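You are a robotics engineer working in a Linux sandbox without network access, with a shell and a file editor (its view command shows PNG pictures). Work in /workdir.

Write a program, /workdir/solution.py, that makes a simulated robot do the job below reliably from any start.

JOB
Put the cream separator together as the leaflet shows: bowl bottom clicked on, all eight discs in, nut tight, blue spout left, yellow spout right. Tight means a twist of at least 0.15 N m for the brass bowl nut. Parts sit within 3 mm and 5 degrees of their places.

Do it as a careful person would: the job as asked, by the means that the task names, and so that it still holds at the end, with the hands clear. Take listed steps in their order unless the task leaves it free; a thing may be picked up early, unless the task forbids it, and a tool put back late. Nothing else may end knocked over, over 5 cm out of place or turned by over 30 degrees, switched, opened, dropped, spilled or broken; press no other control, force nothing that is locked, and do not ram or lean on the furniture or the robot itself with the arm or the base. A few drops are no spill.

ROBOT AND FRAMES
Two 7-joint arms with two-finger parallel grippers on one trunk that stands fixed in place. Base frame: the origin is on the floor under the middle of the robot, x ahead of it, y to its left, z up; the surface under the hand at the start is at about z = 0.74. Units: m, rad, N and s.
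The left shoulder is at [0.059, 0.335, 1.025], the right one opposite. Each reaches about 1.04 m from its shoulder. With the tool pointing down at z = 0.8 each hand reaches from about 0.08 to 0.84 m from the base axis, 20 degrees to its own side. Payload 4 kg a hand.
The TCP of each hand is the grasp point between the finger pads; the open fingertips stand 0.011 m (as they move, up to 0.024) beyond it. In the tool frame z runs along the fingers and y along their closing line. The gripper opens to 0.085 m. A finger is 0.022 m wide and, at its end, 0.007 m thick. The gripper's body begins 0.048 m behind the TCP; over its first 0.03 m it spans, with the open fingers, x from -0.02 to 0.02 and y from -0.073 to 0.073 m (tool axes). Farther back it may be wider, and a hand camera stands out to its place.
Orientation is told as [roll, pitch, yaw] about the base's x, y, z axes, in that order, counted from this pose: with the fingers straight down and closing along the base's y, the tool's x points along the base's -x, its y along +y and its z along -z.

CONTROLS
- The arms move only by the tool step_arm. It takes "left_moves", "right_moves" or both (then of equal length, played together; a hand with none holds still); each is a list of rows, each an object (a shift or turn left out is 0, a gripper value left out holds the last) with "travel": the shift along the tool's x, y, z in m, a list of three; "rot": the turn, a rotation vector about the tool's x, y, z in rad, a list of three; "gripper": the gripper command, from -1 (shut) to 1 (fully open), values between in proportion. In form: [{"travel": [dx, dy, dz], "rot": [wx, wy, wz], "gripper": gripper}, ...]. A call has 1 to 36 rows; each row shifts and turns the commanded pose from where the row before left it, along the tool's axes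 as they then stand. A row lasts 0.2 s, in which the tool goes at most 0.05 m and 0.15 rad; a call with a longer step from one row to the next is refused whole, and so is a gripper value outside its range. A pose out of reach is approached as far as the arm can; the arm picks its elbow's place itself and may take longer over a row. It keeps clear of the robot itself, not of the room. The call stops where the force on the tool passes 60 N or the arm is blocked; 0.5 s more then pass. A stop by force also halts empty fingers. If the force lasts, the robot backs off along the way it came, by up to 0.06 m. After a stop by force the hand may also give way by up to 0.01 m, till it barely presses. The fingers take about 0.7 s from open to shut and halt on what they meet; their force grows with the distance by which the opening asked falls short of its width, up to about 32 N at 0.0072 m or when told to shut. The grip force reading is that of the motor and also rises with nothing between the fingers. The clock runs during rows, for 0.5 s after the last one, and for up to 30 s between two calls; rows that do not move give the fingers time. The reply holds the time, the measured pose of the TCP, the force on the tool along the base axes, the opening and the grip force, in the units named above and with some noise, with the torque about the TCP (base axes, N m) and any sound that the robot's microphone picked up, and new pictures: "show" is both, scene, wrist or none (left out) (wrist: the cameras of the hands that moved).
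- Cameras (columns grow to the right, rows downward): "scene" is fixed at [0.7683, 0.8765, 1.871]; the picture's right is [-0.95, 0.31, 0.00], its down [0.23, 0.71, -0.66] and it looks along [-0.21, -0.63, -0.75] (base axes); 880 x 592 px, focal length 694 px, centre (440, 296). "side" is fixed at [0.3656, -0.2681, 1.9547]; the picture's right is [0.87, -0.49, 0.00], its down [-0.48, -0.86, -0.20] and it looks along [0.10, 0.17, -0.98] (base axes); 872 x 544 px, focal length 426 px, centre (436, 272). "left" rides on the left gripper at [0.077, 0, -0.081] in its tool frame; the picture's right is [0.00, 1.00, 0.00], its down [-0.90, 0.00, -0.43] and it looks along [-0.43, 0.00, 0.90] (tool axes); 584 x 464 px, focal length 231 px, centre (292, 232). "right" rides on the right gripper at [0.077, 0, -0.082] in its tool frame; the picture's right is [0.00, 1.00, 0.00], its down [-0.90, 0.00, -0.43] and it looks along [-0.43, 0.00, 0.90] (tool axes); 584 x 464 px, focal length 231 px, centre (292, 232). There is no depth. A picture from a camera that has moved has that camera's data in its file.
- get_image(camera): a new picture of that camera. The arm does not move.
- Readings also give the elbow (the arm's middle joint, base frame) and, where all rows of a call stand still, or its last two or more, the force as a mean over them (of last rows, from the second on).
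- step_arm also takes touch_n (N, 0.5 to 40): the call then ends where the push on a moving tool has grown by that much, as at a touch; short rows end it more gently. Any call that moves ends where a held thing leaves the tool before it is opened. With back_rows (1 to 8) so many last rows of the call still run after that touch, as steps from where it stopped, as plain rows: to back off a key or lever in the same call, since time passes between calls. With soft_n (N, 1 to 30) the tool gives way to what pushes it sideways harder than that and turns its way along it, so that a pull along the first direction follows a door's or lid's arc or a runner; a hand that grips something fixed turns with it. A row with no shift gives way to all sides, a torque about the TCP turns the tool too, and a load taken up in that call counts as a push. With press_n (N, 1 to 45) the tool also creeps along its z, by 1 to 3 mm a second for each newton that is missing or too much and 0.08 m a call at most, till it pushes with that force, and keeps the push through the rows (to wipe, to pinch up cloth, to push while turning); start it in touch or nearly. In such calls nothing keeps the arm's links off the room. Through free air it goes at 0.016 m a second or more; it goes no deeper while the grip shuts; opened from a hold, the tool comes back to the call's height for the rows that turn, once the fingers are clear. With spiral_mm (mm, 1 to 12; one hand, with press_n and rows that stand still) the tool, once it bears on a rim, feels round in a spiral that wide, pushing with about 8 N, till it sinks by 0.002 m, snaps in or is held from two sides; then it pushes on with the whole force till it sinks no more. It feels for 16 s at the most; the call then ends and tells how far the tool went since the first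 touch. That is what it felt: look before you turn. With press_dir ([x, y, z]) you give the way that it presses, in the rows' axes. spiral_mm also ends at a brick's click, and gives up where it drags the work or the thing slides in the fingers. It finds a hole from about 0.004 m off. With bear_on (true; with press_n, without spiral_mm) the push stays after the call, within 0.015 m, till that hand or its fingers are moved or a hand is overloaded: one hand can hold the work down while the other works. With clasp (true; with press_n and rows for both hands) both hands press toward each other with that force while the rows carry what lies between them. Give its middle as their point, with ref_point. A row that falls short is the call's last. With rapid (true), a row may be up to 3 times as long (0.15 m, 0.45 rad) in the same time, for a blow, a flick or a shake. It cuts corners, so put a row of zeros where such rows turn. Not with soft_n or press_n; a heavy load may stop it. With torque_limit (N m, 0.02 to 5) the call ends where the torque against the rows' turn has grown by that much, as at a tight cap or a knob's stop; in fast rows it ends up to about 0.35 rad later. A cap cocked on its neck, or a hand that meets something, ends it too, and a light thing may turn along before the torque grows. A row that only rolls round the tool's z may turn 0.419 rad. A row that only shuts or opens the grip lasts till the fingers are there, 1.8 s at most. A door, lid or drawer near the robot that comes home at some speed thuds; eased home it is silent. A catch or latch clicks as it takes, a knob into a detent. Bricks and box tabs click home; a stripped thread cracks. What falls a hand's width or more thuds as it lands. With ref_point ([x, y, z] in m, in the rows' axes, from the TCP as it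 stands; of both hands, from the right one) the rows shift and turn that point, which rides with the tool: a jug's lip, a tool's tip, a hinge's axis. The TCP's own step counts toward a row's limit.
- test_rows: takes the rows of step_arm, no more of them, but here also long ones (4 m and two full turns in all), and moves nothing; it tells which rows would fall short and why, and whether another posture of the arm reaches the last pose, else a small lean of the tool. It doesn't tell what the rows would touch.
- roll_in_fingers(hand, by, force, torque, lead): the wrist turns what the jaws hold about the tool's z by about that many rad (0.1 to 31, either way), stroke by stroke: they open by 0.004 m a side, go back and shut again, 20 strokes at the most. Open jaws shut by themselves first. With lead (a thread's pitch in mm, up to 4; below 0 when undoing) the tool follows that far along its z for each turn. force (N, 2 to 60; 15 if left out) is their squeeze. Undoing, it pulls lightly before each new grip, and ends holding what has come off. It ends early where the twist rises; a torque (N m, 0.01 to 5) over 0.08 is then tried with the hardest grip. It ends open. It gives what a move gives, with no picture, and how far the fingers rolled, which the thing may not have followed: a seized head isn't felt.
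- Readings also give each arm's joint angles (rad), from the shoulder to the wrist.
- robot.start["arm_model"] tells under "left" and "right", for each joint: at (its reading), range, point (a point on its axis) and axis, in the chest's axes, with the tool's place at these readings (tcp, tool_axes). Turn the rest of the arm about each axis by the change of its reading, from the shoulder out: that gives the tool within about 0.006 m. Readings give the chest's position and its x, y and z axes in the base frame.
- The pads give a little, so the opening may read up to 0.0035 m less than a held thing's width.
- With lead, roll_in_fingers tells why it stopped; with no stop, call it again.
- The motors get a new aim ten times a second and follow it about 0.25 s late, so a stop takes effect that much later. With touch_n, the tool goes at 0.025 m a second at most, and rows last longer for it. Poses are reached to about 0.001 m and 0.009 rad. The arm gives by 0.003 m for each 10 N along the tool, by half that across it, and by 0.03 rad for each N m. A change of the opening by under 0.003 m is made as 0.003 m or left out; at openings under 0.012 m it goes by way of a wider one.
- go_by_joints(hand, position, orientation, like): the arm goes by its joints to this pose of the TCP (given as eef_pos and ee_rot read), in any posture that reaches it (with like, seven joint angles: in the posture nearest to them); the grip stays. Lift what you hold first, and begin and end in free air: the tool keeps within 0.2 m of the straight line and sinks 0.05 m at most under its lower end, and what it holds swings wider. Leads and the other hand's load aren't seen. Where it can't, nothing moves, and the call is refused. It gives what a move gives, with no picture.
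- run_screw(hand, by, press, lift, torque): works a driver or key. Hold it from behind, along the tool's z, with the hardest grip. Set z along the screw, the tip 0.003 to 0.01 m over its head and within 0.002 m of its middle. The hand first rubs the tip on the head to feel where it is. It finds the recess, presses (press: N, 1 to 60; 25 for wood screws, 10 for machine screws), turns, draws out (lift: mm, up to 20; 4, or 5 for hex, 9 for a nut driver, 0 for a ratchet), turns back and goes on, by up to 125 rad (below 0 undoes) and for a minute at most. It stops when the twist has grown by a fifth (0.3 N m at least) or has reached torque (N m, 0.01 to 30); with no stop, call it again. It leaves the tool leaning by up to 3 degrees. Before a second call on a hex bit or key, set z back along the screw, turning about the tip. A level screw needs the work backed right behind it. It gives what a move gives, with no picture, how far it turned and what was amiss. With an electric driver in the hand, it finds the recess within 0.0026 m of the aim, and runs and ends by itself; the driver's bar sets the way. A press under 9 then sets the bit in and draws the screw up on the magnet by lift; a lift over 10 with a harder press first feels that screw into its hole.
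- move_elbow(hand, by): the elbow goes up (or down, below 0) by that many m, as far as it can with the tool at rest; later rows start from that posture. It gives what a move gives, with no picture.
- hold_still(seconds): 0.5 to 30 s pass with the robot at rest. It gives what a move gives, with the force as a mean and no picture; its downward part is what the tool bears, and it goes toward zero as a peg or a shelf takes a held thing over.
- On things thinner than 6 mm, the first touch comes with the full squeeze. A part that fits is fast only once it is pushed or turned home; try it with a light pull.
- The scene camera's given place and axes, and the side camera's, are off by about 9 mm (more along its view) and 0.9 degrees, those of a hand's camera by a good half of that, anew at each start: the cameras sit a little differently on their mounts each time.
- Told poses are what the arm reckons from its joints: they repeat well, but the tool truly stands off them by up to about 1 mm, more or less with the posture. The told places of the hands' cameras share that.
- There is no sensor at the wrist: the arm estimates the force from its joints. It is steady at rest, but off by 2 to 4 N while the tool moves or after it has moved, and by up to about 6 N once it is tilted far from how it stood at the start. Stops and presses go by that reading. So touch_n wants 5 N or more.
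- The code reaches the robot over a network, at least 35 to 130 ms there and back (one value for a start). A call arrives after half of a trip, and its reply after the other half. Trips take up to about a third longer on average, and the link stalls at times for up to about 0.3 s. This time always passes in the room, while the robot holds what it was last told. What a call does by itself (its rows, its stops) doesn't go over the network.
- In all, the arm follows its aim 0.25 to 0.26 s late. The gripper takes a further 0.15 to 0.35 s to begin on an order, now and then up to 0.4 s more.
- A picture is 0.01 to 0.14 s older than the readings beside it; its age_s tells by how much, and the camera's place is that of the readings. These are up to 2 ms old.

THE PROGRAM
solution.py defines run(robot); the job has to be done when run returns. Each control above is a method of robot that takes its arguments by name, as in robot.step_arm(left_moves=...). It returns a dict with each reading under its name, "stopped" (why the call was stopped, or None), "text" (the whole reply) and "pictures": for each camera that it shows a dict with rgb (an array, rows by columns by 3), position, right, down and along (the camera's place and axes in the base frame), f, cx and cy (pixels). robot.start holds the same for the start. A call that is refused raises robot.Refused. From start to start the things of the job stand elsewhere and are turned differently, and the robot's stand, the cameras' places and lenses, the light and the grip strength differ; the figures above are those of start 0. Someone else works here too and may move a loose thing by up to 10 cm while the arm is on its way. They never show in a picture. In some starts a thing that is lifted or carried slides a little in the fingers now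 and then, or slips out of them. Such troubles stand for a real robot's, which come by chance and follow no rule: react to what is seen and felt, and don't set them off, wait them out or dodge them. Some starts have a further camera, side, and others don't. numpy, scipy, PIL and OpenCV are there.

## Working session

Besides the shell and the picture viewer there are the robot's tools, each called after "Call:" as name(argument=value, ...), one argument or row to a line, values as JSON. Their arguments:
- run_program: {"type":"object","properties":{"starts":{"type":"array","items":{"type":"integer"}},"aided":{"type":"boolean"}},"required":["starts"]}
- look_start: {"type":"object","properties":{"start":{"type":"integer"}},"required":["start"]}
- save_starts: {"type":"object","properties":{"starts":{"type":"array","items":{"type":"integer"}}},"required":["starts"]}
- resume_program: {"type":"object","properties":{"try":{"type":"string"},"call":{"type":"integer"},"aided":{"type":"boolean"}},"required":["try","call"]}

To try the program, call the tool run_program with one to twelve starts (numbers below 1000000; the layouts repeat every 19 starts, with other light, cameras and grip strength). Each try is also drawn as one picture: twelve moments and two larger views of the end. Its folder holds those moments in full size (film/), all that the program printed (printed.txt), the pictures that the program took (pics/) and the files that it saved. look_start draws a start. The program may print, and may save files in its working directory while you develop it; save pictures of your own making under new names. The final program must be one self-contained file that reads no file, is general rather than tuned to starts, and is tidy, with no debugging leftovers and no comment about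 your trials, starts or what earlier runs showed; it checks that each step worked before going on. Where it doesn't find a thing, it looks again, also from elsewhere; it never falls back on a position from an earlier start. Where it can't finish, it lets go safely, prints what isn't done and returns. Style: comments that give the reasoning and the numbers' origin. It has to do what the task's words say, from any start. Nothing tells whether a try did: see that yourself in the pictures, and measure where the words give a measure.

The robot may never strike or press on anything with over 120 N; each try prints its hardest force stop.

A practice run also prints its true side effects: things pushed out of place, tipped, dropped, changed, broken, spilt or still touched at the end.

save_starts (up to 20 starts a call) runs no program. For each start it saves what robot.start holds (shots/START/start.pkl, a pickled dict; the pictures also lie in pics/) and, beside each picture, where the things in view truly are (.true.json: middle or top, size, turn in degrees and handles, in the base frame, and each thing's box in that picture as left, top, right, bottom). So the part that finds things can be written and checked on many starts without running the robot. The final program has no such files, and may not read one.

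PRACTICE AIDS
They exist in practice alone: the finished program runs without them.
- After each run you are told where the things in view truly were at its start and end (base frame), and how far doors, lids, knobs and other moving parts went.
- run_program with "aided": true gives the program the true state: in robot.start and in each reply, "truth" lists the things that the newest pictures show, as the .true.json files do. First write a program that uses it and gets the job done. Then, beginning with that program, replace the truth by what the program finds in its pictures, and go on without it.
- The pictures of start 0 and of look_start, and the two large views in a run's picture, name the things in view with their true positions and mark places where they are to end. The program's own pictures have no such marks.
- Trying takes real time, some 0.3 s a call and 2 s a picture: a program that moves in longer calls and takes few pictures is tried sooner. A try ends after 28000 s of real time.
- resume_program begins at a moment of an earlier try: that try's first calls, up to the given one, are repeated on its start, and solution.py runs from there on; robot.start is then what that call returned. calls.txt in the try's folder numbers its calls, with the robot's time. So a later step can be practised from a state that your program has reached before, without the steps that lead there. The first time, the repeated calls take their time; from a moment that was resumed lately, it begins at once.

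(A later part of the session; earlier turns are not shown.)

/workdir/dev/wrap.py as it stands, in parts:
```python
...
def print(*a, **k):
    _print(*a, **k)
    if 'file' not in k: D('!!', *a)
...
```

Call:
run_program(
  starts=[200,201,202,203,204,205,206,207,208,209,210,211],
)

```text
start 200: the program ran to its end; ended at 1434 s after 860 calls; force stops 0; side effects: none; picture: runs/042_start200/film.png
truly, at the start (base frame, m): red rubber ring middle [0.539, 0.54, 0.742], turned 115.0 degrees; separator disc middle [0.293, 0.144, 0.753], turned 0.0 degrees; separator disc middle [0.287, 0.265, 0.753], turned -91.0 degrees; separator disc middle [0.318, 0.375, 0.753], turned -111.0 degrees; separator disc middle [0.31, 0.52, 0.753], turned -11.0 degrees; separator disc middle [0.399, 0.131, 0.753], turned 24.0 degrees; separator disc middle [0.405, 0.288, 0.753], turned -90.0 degrees; separator disc middle [0.411, 0.391, 0.753], turned -92.0 degrees; separator disc middle [0.41, 0.494, 0.753], turned -86.0 degrees; white top disc middle [0.605, 0.331, 0.758], turned 177.0 degrees; separator bowl hood middle [0.489, 0.304, 0.784], turned -87.0 degrees; blue skim spout middle [0.34, -0.114, 0.786], turned -86.0 degrees; yellow cream spout middle [0.39, -0.332, 0.756], turned 11.0 degrees; white float chamber middle [0.578, -0.144, 0.76], turned -108.0 degrees; red float middle [0.707, -0.025, 0.75], turned 149.0 degrees; steel milk tank middle [0.636, -0.348, 0.773], turned 92.0 degrees
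truly, at the end (base frame, m): red rubber ring middle [0.488, 0.07, 0.818], turned 51.0 degrees; separator disc middle [0.488, 0.07, 0.836], turned -2.0 degrees; separator disc middle [0.488, 0.069, 0.848], turned -91.0 degrees; separator disc middle [0.488, 0.07, 0.859], turned -171.0 degrees; separator disc middle [0.488, 0.07, 0.871], turned -36.0 degrees; separator disc middle [0.488, 0.07, 0.83], turned 8.0 degrees; separator disc middle [0.488, 0.07, 0.842], turned -105.0 degrees; separator disc middle [0.488, 0.07, 0.853], turned -108.0 degrees; separator disc middle [0.488, 0.07, 0.865], turned -101.0 degrees; white top disc middle [0.489, 0.07, 0.882], turned 116.0 degrees; separator bowl hood middle [0.488, 0.07, 0.864], turned -147.0 degrees; blue skim spout middle [0.49, 0.098, 0.846], turned -90.0 degrees; yellow cream spout middle [0.488, 0.043, 0.902], turned -91.0 degrees; white float chamber middle [0.489, 0.071, 0.932], turned -89.0 degrees; red float middle [0.488, 0.071, 0.935], turned 179.0 degrees; steel milk tank middle [0.489, 0.071, 0.979], turned 108.0 degrees
bowl bottom: stopped in row 12 (left hand): the held thing left the tool; the commanded pose is now the measured one
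nut: stopped in row 4 (left hand): the held thing left the tool; the commanded pose is now the measured one
The separator is put together.

start 201: the program ran to its end; ended at 1491 s after 905 calls; force stops 0; side effects: none; picture: runs/042_start201/film.png
truly, at the start (base frame, m): red rubber ring middle [0.651, 0.507, 0.742], turned 108.0 degrees; separator disc middle [0.438, 0.099, 0.753], turned 47.0 degrees; separator disc middle [0.464, 0.19, 0.753], turned -92.0 degrees; separator disc middle [0.477, 0.286, 0.753], turned -2.0 degrees; separator disc middle [0.444, 0.542, 0.753], turned -174.0 degrees; separator disc middle [0.558, 0.118, 0.753], turned -34.0 degrees; separator disc middle [0.628, 0.225, 0.753], turned -97.0 degrees; separator disc middle [0.555, 0.331, 0.753], turned -90.0 degrees; separator disc middle [0.482, 0.435, 0.753], turned -128.0 degrees; white top disc middle [0.74, 0.327, 0.758], turned -165.0 degrees; separator bowl hood middle [0.775, 0.456, 0.784], turned -144.0 degrees; blue skim spout middle [0.483, -0.177, 0.786], turned -79.0 degrees; yellow cream spout middle [0.502, -0.464, 0.756], turned 24.0 degrees; white float chamber middle [0.67, -0.185, 0.76], turned -82.0 degrees; red float middle [0.809, -0.058, 0.75], turned -179.0 degrees; steel milk tank middle [0.709, -0.354, 0.773], turned -99.0 degrees
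truly, at the end (base frame, m): red rubber ring middle [0.638, 0.02, 0.817], turned 90.0 degrees; separator disc middle [0.638, 0.019, 0.848], turned -107.0 degrees; separator disc middle [0.638, 0.019, 0.853], turned -32.0 degrees; separator disc middle [0.638, 0.02, 0.871], turned 156.0 degrees; separator disc middle [0.638, 0.02, 0.83], turned -58.0 degrees; separator disc middle [0.638, 0.02, 0.836], turned 173.0 degrees; separator disc middle [0.638, 0.02, 0.859], turned -120.0 degrees; separator disc middle [0.638, 0.019, 0.865], turned -144.0 degrees; white top disc middle [0.638, 0.02, 0.882], turned -173.0 degrees; separator bowl hood middle [0.638, 0.02, 0.864], turned 171.0 degrees; blue skim spout middle [0.638, 0.048, 0.846], turned -91.0 degrees; yellow cream spout middle [0.639, -0.006, 0.902], turned -89.0 degrees; white float chamber middle [0.64, 0.021, 0.932], turned -95.0 degrees; red float middle [0.639, 0.021, 0.935], turned -136.0 degrees; steel milk tank middle [0.64, 0.021, 0.979], turned -89.0 degrees; black tap plug middle [0.64, 0.021, 0.995], turned 93.0 degrees
disc: stopped in row 8 (left hand): the held thing left the tool; the commanded pose is now the measured one
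float: the float isn't seen to have reached its seat
float: the float isn't seen to have reached its seat
float: the float isn't seen to have reached its seat
float: the float isn't seen to have reached its seat
The separator is put together.

start 202: the program ran to its end; ended at 1304 s after 790 calls; force stops 0; side effects: none; picture: runs/042_start202/film.png
truly, at the start (base frame, m): red rubber ring middle [0.667, 0.287, 0.742], turned 84.0 degrees; separator disc middle [0.384, 0.027, 0.753], turned -103.0 degrees; separator disc middle [0.338, 0.168, 0.753], turned -158.0 degrees; separator disc middle [0.332, 0.27, 0.753], turned -79.0 degrees; separator disc middle [0.363, 0.413, 0.753], turned 69.0 degrees; separator disc middle [0.474, 0.04, 0.753], turned -173.0 degrees; separator disc middle [0.436, 0.147, 0.753], turned -89.0 degrees; separator disc middle [0.449, 0.28, 0.753], turned -91.0 degrees; separator disc middle [0.573, 0.394, 0.753], turned 168.0 degrees; white top disc middle [0.648, 0.184, 0.758], turned -78.0 degrees; separator bowl hood middle [0.547, 0.188, 0.784], turned -85.0 degrees; blue skim spout middle [0.366, -0.252, 0.786], turned -36.0 degrees; yellow cream spout middle [0.415, -0.476, 0.756], turned 25.0 degrees; white float chamber middle [0.564, -0.258, 0.76], turned -16.0 degrees; red float middle [0.686, -0.089, 0.75], turned 76.0 degrees; steel milk tank middle [0.609, -0.523, 0.773], turned -91.0 degrees
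truly, at the end (base frame, m): red rubber ring middle [0.537, -0.08, 0.818], turned 37.0 degrees; separator disc middle [0.538, -0.08, 0.836], turned -112.0 degrees; separator disc middle [0.538, -0.08, 0.848], turned -158.0 degrees; separator disc middle [0.538, -0.08, 0.859], turned -66.0 degrees; separator disc middle [0.538, -0.081, 0.871], turned 53.0 degrees; separator disc middle [0.537, -0.08, 0.83], turned -180.0 degrees; separator disc middle [0.538, -0.08, 0.842], turned -89.0 degrees; separator disc middle [0.538, -0.081, 0.853], turned -107.0 degrees; separator disc middle [0.538, -0.08, 0.865], turned 111.0 degrees; white top disc middle [0.538, -0.08, 0.882], turned -126.0 degrees; separator bowl hood middle [0.538, -0.08, 0.864], turned -126.0 degrees; blue skim spout middle [0.537, -0.052, 0.846], turned -90.0 degrees; yellow cream spout middle [0.539, -0.107, 0.902], turned -88.0 degrees; white float chamber middle [0.539, -0.079, 0.932], turned -16.0 degrees; red float middle [0.539, -0.079, 0.935], turned 79.0 degrees; steel milk tank middle [0.539, -0.079, 0.979], turned -91.0 degrees
top disc: stopped in row 4 (left hand): the held thing left the tool; the commanded pose is now the measured one
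The separator is put together.

start 203: the program ran to its end; ended at 1316 s after 784 calls; force stops 0; side effects: none; picture: runs/042_start203/film.png
truly, at the start (base frame, m): red rubber ring middle [0.6, 0.341, 0.748], turned 40.0 degrees; separator disc middle [0.375, 0.089, 0.753], turned -90.0 degrees; separator disc middle [0.342, 0.177, 0.753], turned -96.0 degrees; separator disc middle [0.336, 0.27, 0.753], turned 11.0 degrees; separator disc middle [0.327, 0.422, 0.753], turned -121.0 degrees; separator disc middle [0.468, 0.046, 0.753], turned 176.0 degrees; separator disc middle [0.456, 0.192, 0.753], turned -70.0 degrees; separator disc middle [0.43, 0.283, 0.753], turned -83.0 degrees; separator disc middle [0.429, 0.468, 0.753], turned 33.0 degrees; white top disc middle [0.644, 0.198, 0.758], turned 135.0 degrees; separator bowl hood middle [0.724, 0.008, 0.784], turned -67.0 degrees; blue skim spout middle [0.425, -0.241, 0.786], turned -96.0 degrees; yellow cream spout middle [0.396, -0.478, 0.756], turned 138.0 degrees; white float chamber middle [0.739, -0.148, 0.76], turned 129.0 degrees; red float middle [0.305, -0.061, 0.75], turned -115.0 degrees; steel milk tank middle [0.61, -0.394, 0.773], turned 93.0 degrees
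truly, at the end (base frame, m): red rubber ring middle [0.538, -0.03, 0.817], turned -7.0 degrees; separator disc middle [0.537, -0.03, 0.836], turned -81.0 degrees; separator disc middle [0.537, -0.03, 0.848], turned -94.0 degrees; separator disc middle [0.537, -0.03, 0.859], turned 14.0 degrees; separator disc middle [0.538, -0.03, 0.865], turned -168.0 degrees; separator disc middle [0.538, -0.03, 0.83], turned 174.0 degrees; separator disc middle [0.538, -0.03, 0.842], turned -124.0 degrees; separator disc middle [0.537, -0.03, 0.853], turned -139.0 degrees; separator disc middle [0.538, -0.03, 0.871], turned -36.0 degrees; white top disc middle [0.537, -0.03, 0.882], turned 78.0 degrees; separator bowl hood middle [0.537, -0.029, 0.865], turned -64.0 degrees; blue skim spout middle [0.539, -0.002, 0.846], turned -91.0 degrees; yellow cream spout middle [0.54, -0.055, 0.902], turned -89.0 degrees; white float chamber middle [0.539, -0.028, 0.932], turned 175.0 degrees; red float middle [0.538, -0.028, 0.935], turned -115.0 degrees; steel milk tank middle [0.539, -0.028, 0.979], turned 94.0 degrees
disc: the disc has been moved
The separator is put together.

start 204: the program ran to its end; ended at 1748 s after 1014 calls; force stops 0; side effects: none; picture: runs/042_start204/film.png
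truly, at the start (base frame, m): red rubber ring middle [0.733, 0.278, 0.748], turned -31.0 degrees; separator disc middle [0.44, -0.034, 0.753], turned 68.0 degrees; separator disc middle [0.459, 0.089, 0.753], turned 25.0 degrees; separator disc middle [0.455, 0.179, 0.753], turned -4.0 degrees; separator disc middle [0.451, 0.279, 0.753], turned -113.0 degrees; separator disc middle [0.543, -0.034, 0.753], turned -29.0 degrees; separator disc middle [0.551, 0.093, 0.753], turned -95.0 degrees; separator disc middle [0.58, 0.225, 0.753], turned -100.0 degrees; separator disc middle [0.612, 0.384, 0.753], turned -72.0 degrees; white top disc middle [0.777, 0.163, 0.758], turned 176.0 degrees; separator bowl hood middle [0.664, 0.102, 0.784], turned -97.0 degrees; blue skim spout middle [0.542, -0.295, 0.786], turned -110.0 degrees; yellow cream spout middle [0.512, -0.509, 0.756], turned 26.0 degrees; white float chamber middle [0.838, -0.319, 0.76], turned 1.0 degrees; red float middle [0.872, -0.163, 0.75], turned -44.0 degrees; steel milk tank middle [0.745, -0.554, 0.773], turned -51.0 degrees
truly, at the end (base frame, m): red rubber ring middle [0.638, -0.131, 0.818], turned -64.0 degrees; separator disc middle [0.638, -0.131, 0.836], turned 76.0 degrees; separator disc middle [0.637, -0.131, 0.842], turned 6.0 degrees; separator disc middle [0.638, -0.131, 0.853], turned -7.0 degrees; separator disc middle [0.638, -0.13, 0.865], turned -172.0 degrees; separator disc middle [0.638, -0.131, 0.83], turned -26.0 degrees; separator disc middle [0.638, -0.13, 0.848], turned 11.0 degrees; separator disc middle [0.638, -0.131, 0.859], turned -124.0 degrees; white top disc middle [0.638, -0.13, 0.882], turned 143.0 degrees; separator bowl hood middle [0.637, -0.131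, 0.864], turned -95.0 degrees; blue skim spout middle [0.638, -0.102, 0.846], turned -89.0 degrees; yellow cream spout middle [0.641, -0.157, 0.902], turned -87.0 degrees; white float chamber middle [0.641, -0.13, 0.932], turned 48.0 degrees; red float middle [0.64, -0.13, 0.935], turned -28.0 degrees; steel milk tank middle [0.64, -0.131, 0.979], turned -33.0 degrees; black tap plug middle [0.641, -0.131, 0.995], turned -89.0 degrees
disc: stopped in row 17 (right hand): the held thing left the tool; the commanded pose is now the measured one
disc: the disc isn't seen in its seat
disc: stopped in row 13 (right hand): the held thing left the tool; the commanded pose is now the measured one
disc: stopped in row 3 (right hand): the held thing left the tool; the commanded pose is now the measured one
float: the float isn't seen to have reached its seat
float: the float isn't seen to have reached its seat
float: the float isn't seen to have reached its seat
float: the float isn't seen to have reached its seat
The separator is put together.

start 205: the program ran to its end; ended at 1321 s after 766 calls; force stops 0; side effects: none; picture: runs/042_start205/film.png
truly, at the start (base frame, m): red rubber ring middle [0.633, 0.378, 0.742], turned -152.0 degrees; separator disc middle [0.36, 0.035, 0.753], turned 110.0 degrees; separator disc middle [0.355, 0.213, 0.753], turned -37.0 degrees; separator disc middle [0.364, 0.354, 0.753], turned 170.0 degrees; separator disc middle [0.455, 0.484, 0.753], turned 54.0 degrees; separator disc middle [0.456, 0.083, 0.753], turned -86.0 degrees; separator disc middle [0.456, 0.174, 0.753], turned -98.0 degrees; separator disc middle [0.449, 0.291, 0.753], turned -90.0 degrees; separator disc middle [0.448, 0.392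, 0.753], turned -90.0 degrees; white top disc middle [0.667, 0.249, 0.758], turned -108.0 degrees; separator bowl hood middle [0.543, 0.235, 0.784], turned -90.0 degrees; blue skim spout middle [0.385, -0.203, 0.786], turned 87.0 degrees; yellow cream spout middle [0.404, -0.478, 0.756], turned -124.0 degrees; white float chamber middle [0.748, -0.093, 0.76], turned 148.0 degrees; red float middle [0.523, -0.208, 0.75], turned -115.0 degrees; steel milk tank middle [0.709, -0.329, 0.773], turned -17.0 degrees
truly, at the end (base frame, m): red rubber ring middle [0.538, -0.03, 0.817], turned 169.0 degrees; separator disc middle [0.538, -0.03, 0.836], turned 111.0 degrees; separator disc middle [0.538, -0.031, 0.848], turned -37.0 degrees; separator disc middle [0.538, -0.031, 0.859], turned 108.0 degrees; separator disc middle [0.538, -0.03, 0.871], turned -5.0 degrees; separator disc middle [0.537, -0.03, 0.83], turned -84.0 degrees; separator disc middle [0.539, -0.03, 0.842], turned -174.0 degrees; separator disc middle [0.538, -0.031, 0.853], turned -150.0 degrees; separator disc middle [0.538, -0.03, 0.865], turned -150.0 degrees; white top disc middle [0.538, -0.03, 0.882], turned -173.0 degrees; separator bowl hood middle [0.539, -0.03, 0.864], turned -105.0 degrees; blue skim spout middle [0.539, -0.003, 0.846], turned -90.0 degrees; yellow cream spout middle [0.537, -0.056, 0.902], turned -93.0 degrees; white float chamber middle [0.539, -0.028, 0.932], turned -169.0 degrees; red float middle [0.538, -0.028, 0.935], turned -116.0 degrees; steel milk tank middle [0.538, -0.028, 0.979], turned -4.0 degrees
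The separator is put together.

start 206: the program ran to its end; ended at 1389 s after 781 calls; force stops 0; side effects: none; picture: runs/042_start206/film.png
truly, at the start (base frame, m): red rubber ring middle [0.631, 0.358, 0.748], turned -67.0 degrees; separator disc middle [0.399, 0.012, 0.753], turned -95.0 degrees; separator disc middle [0.412, 0.132, 0.753], turned 70.0 degrees; separator disc middle [0.41, 0.242, 0.753], turned -94.0 degrees; separator disc middle [0.486, 0.424, 0.753], turned 112.0 degrees; separator disc middle [0.489, 0.014, 0.753], turned -82.0 degrees; separator disc middle [0.504, 0.125, 0.753], turned -74.0 degrees; separator disc middle [0.505, 0.224, 0.753], turned -101.0 degrees; separator disc middle [0.511, 0.319, 0.753], turned -99.0 degrees; white top disc middle [0.623, 0.194, 0.758], turned 97.0 degrees; separator bowl hood middle [0.814, -0.102, 0.784], turned 93.0 degrees; blue skim spout middle [0.43, -0.293, 0.786], turned 79.0 degrees; yellow cream spout middle [0.462, -0.509, 0.756], turned -175.0 degrees; white float chamber middle [0.705, -0.261, 0.76], turned -55.0 degrees; red float middle [0.556, -0.259, 0.75], turned 19.0 degrees; steel milk tank middle [0.772, -0.534, 0.773], turned -146.0 degrees
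truly, at the end (base frame, m): red rubber ring middle [0.588, -0.08, 0.817], turned -122.0 degrees; separator disc middle [0.588, -0.08, 0.836], turned -97.0 degrees; separator disc middle [0.588, -0.08, 0.848], turned 68.0 degrees; separator disc middle [0.587, -0.08, 0.859], turned -95.0 degrees; separator disc middle [0.588, -0.081, 0.871], turned 82.0 degrees; separator disc middle [0.588, -0.08, 0.83], turned -80.0 degrees; separator disc middle [0.587, -0.08, 0.842], turned -68.0 degrees; separator disc middle [0.588, -0.08, 0.853], turned -101.0 degrees; separator disc middle [0.588, -0.081, 0.865], turned -129.0 degrees; white top disc middle [0.588, -0.08, 0.882], turned 37.0 degrees; separator bowl hood middle [0.589, -0.08, 0.864], turned 93.0 degrees; blue skim spout middle [0.587, -0.052, 0.846], turned -88.0 degrees; yellow cream spout middle [0.587, -0.108, 0.902], turned -92.0 degrees; white float chamber middle [0.587, -0.081, 0.932], turned -55.0 degrees; red float middle [0.587, -0.081, 0.935], turned 34.0 degrees; steel milk tank middle [0.587, -0.08, 0.979], turned -146.0 degrees
disc: not where it was: disc
The separator is put together.

start 207: the program ran to its end; ended at 1307 s after 751 calls; force stops 0; side effects: none; picture: runs/042_start207/film.png
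truly, at the start (base frame, m): red rubber ring middle [0.647, 0.453, 0.742], turned 141.0 degrees; separator disc middle [0.334, 0.099, 0.753], turned 87.0 degrees; separator disc middle [0.346, 0.186, 0.753], turned -102.0 degrees; separator disc middle [0.352, 0.32, 0.753], turned 77.0 degrees; separator disc middle [0.414, 0.548, 0.753], turned -176.0 degrees; separator disc middle [0.446, 0.124, 0.753], turned 15.0 degrees; separator disc middle [0.454, 0.237, 0.753], turned -85.0 degrees; separator disc middle [0.44, 0.325, 0.753], turned -86.0 degrees; separator disc middle [0.411, 0.449, 0.753], turned 139.0 degrees; white top disc middle [0.647, 0.303, 0.758], turned 126.0 degrees; separator bowl hood middle [0.544, 0.275, 0.784], turned -90.0 degrees; blue skim spout middle [0.429, -0.161, 0.786], turned -86.0 degrees; yellow cream spout middle [0.499, -0.423, 0.756], turned 110.0 degrees; white float chamber middle [0.765, -0.167, 0.76], turned -77.0 degrees; red float middle [0.591, -0.125, 0.75], turned 17.0 degrees; steel milk tank middle [0.756, -0.343, 0.773], turned 112.0 degrees
truly, at the end (base frame, m): red rubber ring middle [0.538, 0.02, 0.817], turned 103.0 degrees; separator disc middle [0.539, 0.02, 0.836], turned 91.0 degrees; separator disc middle [0.539, 0.019, 0.848], turned -114.0 degrees; separator disc middle [0.538, 0.019, 0.86], turned 6.0 degrees; separator disc middle [0.538, 0.02, 0.872], turned 123.0 degrees; separator disc middle [0.538, 0.02, 0.83], turned -49.0 degrees; separator disc middle [0.538, 0.02, 0.842], turned -145.0 degrees; separator disc middle [0.538, 0.02, 0.854], turned -146.0 degrees; separator disc middle [0.538, 0.02, 0.866], turned 79.0 degrees; white top disc middle [0.538, 0.02, 0.883], turned 65.0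 degrees; separator bowl hood middle [0.538, 0.02, 0.864], turned -150.0 degrees; blue skim spout middle [0.536, 0.047, 0.846], turned -88.0 degrees; yellow cream spout middle [0.538, -0.007, 0.902], turned -91.0 degrees; white float chamber middle [0.539, 0.02, 0.932], turned -91.0 degrees; steel milk tank middle [0.54, 0.02, 0.979], turned 139.0 degrees; black tap plug middle [0.54, 0.02, 0.995], turned 172.0 degrees
rubber ring: the fingers shut to 0 mm, which isn't the rubber ring
rubber ring: not where it was: rubber ring
The separator is put together.

start 208: the program ran to its end; ended at 1228 s after 766 calls; force stops 1, the hardest at 60 N; side effects: none; picture: runs/042_start208/film.png
truly, at the start (base frame, m): red rubber ring middle [0.665, 0.502, 0.742], turned 60.0 degrees; separator disc middle [0.435, 0.138, 0.753], turned -39.0 degrees; separator disc middle [0.443, 0.249, 0.753], turned -95.0 degrees; separator disc middle [0.448, 0.331, 0.753], turned -94.0 degrees; separator disc middle [0.458, 0.425, 0.753], turned 130.0 degrees; separator disc middle [0.527, 0.115, 0.753], turned 91.0 degrees; separator disc middle [0.56, 0.237, 0.753], turned -95.0 degrees; separator disc middle [0.542, 0.322, 0.753], turned -102.0 degrees; separator disc middle [0.561, 0.428, 0.753], turned -92.0 degrees; white top disc middle [0.675, 0.31, 0.758], turned -71.0 degrees; separator bowl hood middle [0.775, 0.044, 0.784], turned -175.0 degrees; blue skim spout middle [0.488, -0.188, 0.786], turned -80.0 degrees; yellow cream spout middle [0.526, -0.381, 0.756], turned 32.0 degrees; white float chamber middle [0.86, -0.167, 0.76], turned -171.0 degrees; red float middle [0.699, -0.191, 0.75], turned 105.0 degrees; steel milk tank middle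 [0.78, -0.44, 0.773], turned 12.0 degrees
truly, at the end (base frame, m): red rubber ring middle [0.638, 0.019, 0.818], turned 44.0 degrees; separator disc middle [0.638, 0.019, 0.842], turned -54.0 degrees; separator disc middle [0.638, 0.019, 0.848], turned -123.0 degrees; separator disc middle [0.637, 0.019, 0.859], turned -109.0 degrees; separator disc middle [0.638, 0.02, 0.871], turned 116.0 degrees; separator disc middle [0.638, 0.019, 0.83], turned 61.0 degrees; separator disc middle [0.638, 0.019, 0.836], turned -111.0 degrees; separator disc middle [0.638, 0.02, 0.853], turned -117.0 degrees; separator disc middle [0.638, 0.02, 0.865], turned -105.0 degrees; white top disc middle [0.637, 0.02, 0.882], turned -85.0 degrees; separator bowl hood middle [0.637, 0.02, 0.865], turned 172.0 degrees; blue skim spout middle [0.637, 0.047, 0.846], turned -90.0 degrees; yellow cream spout middle [0.639, -0.007, 0.902], turned -87.0 degrees; white float chamber middle [0.636, 0.019, 0.932], turned -155.0 degrees; red float middle [0.636, 0.019, 0.935], turned 134.0 degrees; steel milk tank middle [0.637, 0.02, 0.979], turned 42.0 degrees
The separator is put together.

start 209: the program ran to its end; ended at 1554 s after 933 calls; force stops 0; side effects: none; picture: runs/042_start209/film.png
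truly, at the start (base frame, m): red rubber ring middle [0.745, 0.288, 0.742], turned -81.0 degrees; separator disc middle [0.444, -0.046, 0.753], turned 99.0 degrees; separator disc middle [0.454, 0.143, 0.753], turned -173.0 degrees; separator disc middle [0.426, 0.234, 0.753], turned -94.0 degrees; separator disc middle [0.494, 0.368, 0.753], turned 121.0 degrees; separator disc middle [0.542, -0.039, 0.753], turned -163.0 degrees; separator disc middle [0.54, 0.102, 0.753], turned -94.0 degrees; separator disc middle [0.523, 0.232, 0.753], turned -7.0 degrees; separator disc middle [0.619, 0.344, 0.753], turned -34.0 degrees; white top disc middle [0.772, 0.171, 0.758], turned -125.0 degrees; separator bowl hood middle [0.648, 0.144, 0.784], turned -91.0 degrees; blue skim spout middle [0.467, -0.339, 0.786], turned -112.0 degrees; yellow cream spout middle [0.504, -0.588, 0.756], turned -107.0 degrees; white float chamber middle [0.806, -0.314, 0.76], turned -18.0 degrees; red float middle [0.76, -0.12, 0.75], turned -51.0 degrees; steel milk tank middle [0.676, -0.552, 0.773], turned 87.0 degrees
truly, at the end (base frame, m): red rubber ring middle [0.637, -0.13, 0.817], turned -112.0 degrees; separator disc middle [0.638, -0.131, 0.836], turned 97.0 degrees; separator disc middle [0.638, -0.131, 0.848], turned -173.0 degrees; separator disc middle [0.638, -0.13, 0.859], turned -109.0 degrees; separator disc middle [0.638, -0.131, 0.871], turned 69.0 degrees; separator disc middle [0.638, -0.13, 0.842], turned -81.0 degrees; separator disc middle [0.639, -0.13, 0.853], turned -8.0 degrees; separator disc middle [0.638, -0.13, 0.865], turned -57.0 degrees; white top disc middle [0.638, -0.13, 0.882], turned -155.0 degrees; separator bowl hood middle [0.638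, -0.131, 0.864], turned -106.0 degrees; blue skim spout middle [0.636, -0.103, 0.846], turned -87.0 degrees; yellow cream spout middle [0.639, -0.157, 0.902], turned -90.0 degrees; white float chamber middle [0.638, -0.13, 0.932], turned -4.0 degrees; red float middle [0.638, -0.13, 0.935], turned -37.0 degrees; steel milk tank middle [0.638, -0.129, 0.979], turned 118.0 degrees; black tap plug middle [0.638, -0.13, 0.995], turned 57.0 degrees
bowl bottom: the right arm fell short
disc: the disc has been moved
The separator is put together.

start 210: the program ran to its end; ended at 1284 s after 765 calls; force stops 0; side effects: none; picture: runs/042_start210/film.png
truly, at the start (base frame, m): red rubber ring middle [0.52, 0.374, 0.742], turned 166.0 degrees; separator disc middle [0.39, -0.07, 0.753], turned -86.0 degrees; separator disc middle [0.417, 0.018, 0.753], turned -77.0 degrees; separator disc middle [0.391, 0.144, 0.753], turned -2.0 degrees; separator disc middle [0.398, 0.256, 0.753], turned -158.0 degrees; separator disc middle [0.51, -0.015, 0.753], turned -92.0 degrees; separator disc middle [0.514, 0.096, 0.753], turned -93.0 degrees; separator disc middle [0.505, 0.181, 0.753], turned -90.0 degrees; separator disc middle [0.503, 0.263, 0.753], turned -90.0 degrees; white top disc middle [0.633, 0.123, 0.758], turned -89.0 degrees; separator bowl hood middle [0.704, 0.245, 0.784], turned 95.0 degrees; blue skim spout middle [0.439, -0.368, 0.786], turned -86.0 degrees; yellow cream spout middle [0.454, -0.577, 0.756], turned -48.0 degrees; white float chamber middle [0.731, -0.245, 0.76], turned -73.0 degrees; red float middle [0.578, -0.32, 0.75], turned -68.0 degrees; steel milk tank middle [0.703, -0.47, 0.773], turned -145.0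 degrees
truly, at the end (base frame, m): red rubber ring middle [0.588, -0.131, 0.818], turned 160.0 degrees; separator disc middle [0.588, -0.13, 0.836], turned -90.0 degrees; separator disc middle [0.587, -0.13, 0.842], turned -65.0 degrees; separator disc middle [0.588, -0.13, 0.859], turned 0.0 degrees; separator disc middle [0.588, -0.13, 0.871], turned -156.0 degrees; separator disc middle [0.588, -0.131, 0.83], turned -88.0 degrees; separator disc middle [0.587, -0.13, 0.848], turned -96.0 degrees; separator disc middle [0.588, -0.13, 0.853], turned -88.0 degrees; separator disc middle [0.588, -0.13, 0.865], turned -119.0 degrees; white top disc middle [0.588, -0.13, 0.882], turned -87.0 degrees; separator bowl hood middle [0.587, -0.13, 0.864], turned 51.0 degrees; blue skim spout middle [0.588, -0.103, 0.846], turned -90.0 degrees; yellow cream spout middle [0.588, -0.158, 0.902], turned -90.0 degrees; white float chamber middle [0.587, -0.13, 0.932], turned -29.0 degrees; red float middle [0.588, -0.13, 0.935], turned -98.0 degrees; steel milk tank middle [0.588, -0.13, 0.979], turned -101.0 degrees
The separator is put together.

start 211: the program ran to its end; ended at 1510 s after 886 calls; force stops 0; side effects: none; picture: runs/042_start211/film.png
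truly, at the start (base frame, m): red rubber ring middle [0.779, 0.324, 0.742], turned 161.0 degrees; separator disc middle [0.456, 0.047, 0.753], turned -137.0 degrees; separator disc middle [0.463, 0.138, 0.753], turned -90.0 degrees; separator disc middle [0.472, 0.216, 0.753], turned -96.0 degrees; separator disc middle [0.448, 0.357, 0.753], turned -112.0 degrees; separator disc middle [0.585, 0.057, 0.753], turned -91.0 degrees; separator disc middle [0.553, 0.152, 0.753], turned -91.0 degrees; separator disc middle [0.555, 0.231, 0.753], turned -90.0 degrees; separator disc middle [0.547, 0.341, 0.753], turned -97.0 degrees; white top disc middle [0.739, 0.11, 0.758], turned 173.0 degrees; separator bowl hood middle [0.64, 0.201, 0.784], turned -89.0 degrees; blue skim spout middle [0.482, -0.262, 0.786], turned -82.0 degrees; yellow cream spout middle [0.524, -0.555, 0.756], turned -137.0 degrees; white float chamber middle [0.854, -0.166, 0.76], turned 19.0 degrees; red float middle [0.684, -0.194, 0.75], turned 99.0 degrees; steel milk tank middle [0.759, -0.427, 0.773], turned 155.0 degrees
truly, at the end (base frame, m): red rubber ring middle [0.638, -0.08, 0.818], turned 150.0 degrees; separator disc middle [0.638, -0.08, 0.836], turned -178.0 degrees; separator disc middle [0.638, -0.081, 0.848], turned -135.0 degrees; separator disc middle [0.638, -0.08, 0.859], turned -141.0 degrees; separator disc middle [0.637, -0.081, 0.871], turned -142.0 degrees; separator disc middle [0.638, -0.081, 0.83], turned -59.0 degrees; separator disc middle [0.638, -0.08, 0.842], turned -91.0 degrees; separator disc middle [0.638, -0.08, 0.853], turned -91.0 degrees; separator disc middle [0.638, -0.081, 0.865], turned -149.0 degrees; white top disc middle [0.638, -0.081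, 0.882], turned 143.0 degrees; separator bowl hood middle [0.637, -0.08, 0.865], turned -104.0 degrees; blue skim spout middle [0.638, -0.054, 0.846], turned -91.0 degrees; yellow cream spout middle [0.637, -0.108, 0.902], turned -90.0 degrees; white float chamber middle [0.637, -0.08, 0.932], turned 20.0 degrees; red float middle [0.637, -0.08, 0.935], turned 100.0 degrees; steel milk tank middle [0.638, -0.08, 0.979], turned -176.0 degrees
disc: the disc stays 16 mm too high
The separator is put together.
```

```bash
cd /workdir; cmp solution.py /tmp/solution_A.py && echo same; ls runs | tail -13 | tr '\n' ' '; echo; ls runs/042_start204 runs/042_start204/film; ls runs/042_start204/pics | wc -l; ls runs/042_start204/pics | tail -6; tail -5 runs/042_start204/calls.txt
```

```text
same
041_start151 042_start200 042_start201 042_start202 042_start203 042_start204 042_start205 042_start206 042_start207 042_start208 042_start209 042_start210 042_start211 
runs/042_start204:
calls.txt
film
film.png
pics
printed.txt
solution.py

runs/042_start204/film:
00_0s.png
01_56s.png
02_123s.png
03_194s.png
04_271s.png
05_421s.png
06_580s.png
07_838s.png
08_981s.png
09_1269s.png
10_1483s.png
11_1748s.png
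440
990_right.json
990_right.png
995_right.json
995_right.png
998_right.json
998_right.png
1010 1739.3 s get_image
1011 1739.8 s test_rows
1012 1744.2 s step_arm
1013 1744.4 s get_image
1014 1748.0 s step_arm
```

View /workdir/runs/042_start204/film.png

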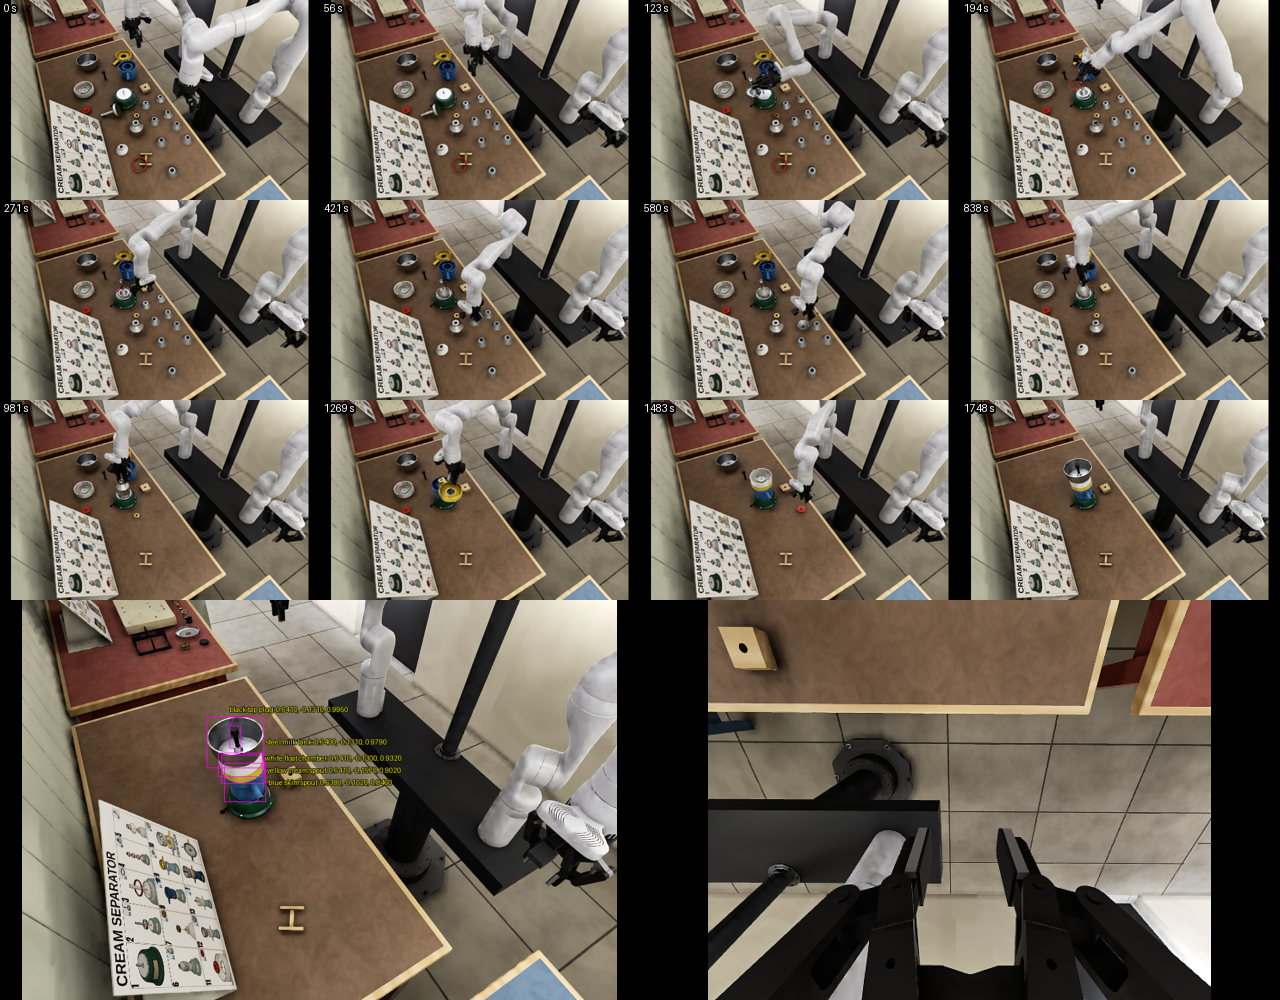

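```bash
cd /workdir; ls runs | tail -30; cmp solution.py /tmp/solution_A.py && echo same; ls runs/042_start204 runs/042_start204/film; ls runs/042_start204/pics | tail -10
```

```text
036_start130
036_start136
037_start133
038_start133
039_start146
039_start147
039_start148
039_start149
039_start150
039_start151
039_start152
039_start153
039_start154
039_start155
039_start156
039_start157
040_start151
041_start151
042_start200
042_start201
042_start202
042_start203
042_start204
042_start205
042_start206
042_start207
042_start208
042_start209
042_start210
042_start211
same
runs/042_start204:
calls.txt
film
film.png
pics
printed.txt
solution.py

runs/042_start204/film:
00_0s.png
01_56s.png
02_123s.png
03_194s.png
04_271s.png
05_421s.png
06_580s.png
07_838s.png
08_981s.png
09_1269s.png
10_1483s.png
11_1748s.png
980_right.json
980_right.png
986_right.json
986_right.png
990_right.json
990_right.png
995_right.json
995_right.png
998_right.json
998_right.png
```

```bash
cd /workdir; python3 -c "
from PIL import Image, ImageDraw
import glob
ims=[]
for s in range(200,212):
    f=sorted(glob.glob(f'runs/042_start{s}/film/11_*.png'))[0]
    im=Image.open(f).convert('RGB'); print(s,im.size)
    ImageDraw.Draw(im).text((5,5),str(s),fill=(255,0,0))
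    ims.append(im)
w,h=ims[0].size
W=520;H=int(h*W/w)
M=Image.new('RGB',(W*4,H*3))
for i,im in enumerate(ims): M.paste(im.resize((W,H)),((i%4)*W,(i//4)*H))
M.save('/tmp/m042.png')
"; wc -l src/*; cat runs/042_start204/printed.txt | tail -60
```

```text
200 (640, 400)
201 (640, 400)
202 (640, 400)
203 (640, 400)
204 (640, 400)
205 (640, 400)
206 (640, 400)
207 (640, 400)
208 (640, 400)
209 (640, 400)
210 (640, 400)
211 (640, 400)
   129 src/1_geometry.py
   286 src/2_shapes.py
   218 src/3_vision.py
   262 src/4_search.py
   215 src/5_arms.py
   465 src/6_plans.py
   791 src/7_job.py
  2366 total
disc: stopped in row 17 (right hand): the held thing left the tool; the commanded pose is now the measured one
disc: the disc isn't seen in its seat
disc: stopped in row 13 (right hand): the held thing left the tool; the commanded pose is now the measured one
disc: stopped in row 3 (right hand): the held thing left the tool; the commanded pose is now the measured one
float: the float isn't seen to have reached its seat
float: the float isn't seen to have reached its seat
float: the float isn't seen to have reached its seat
float: the float isn't seen to have reached its seat
The separator is put together.
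```

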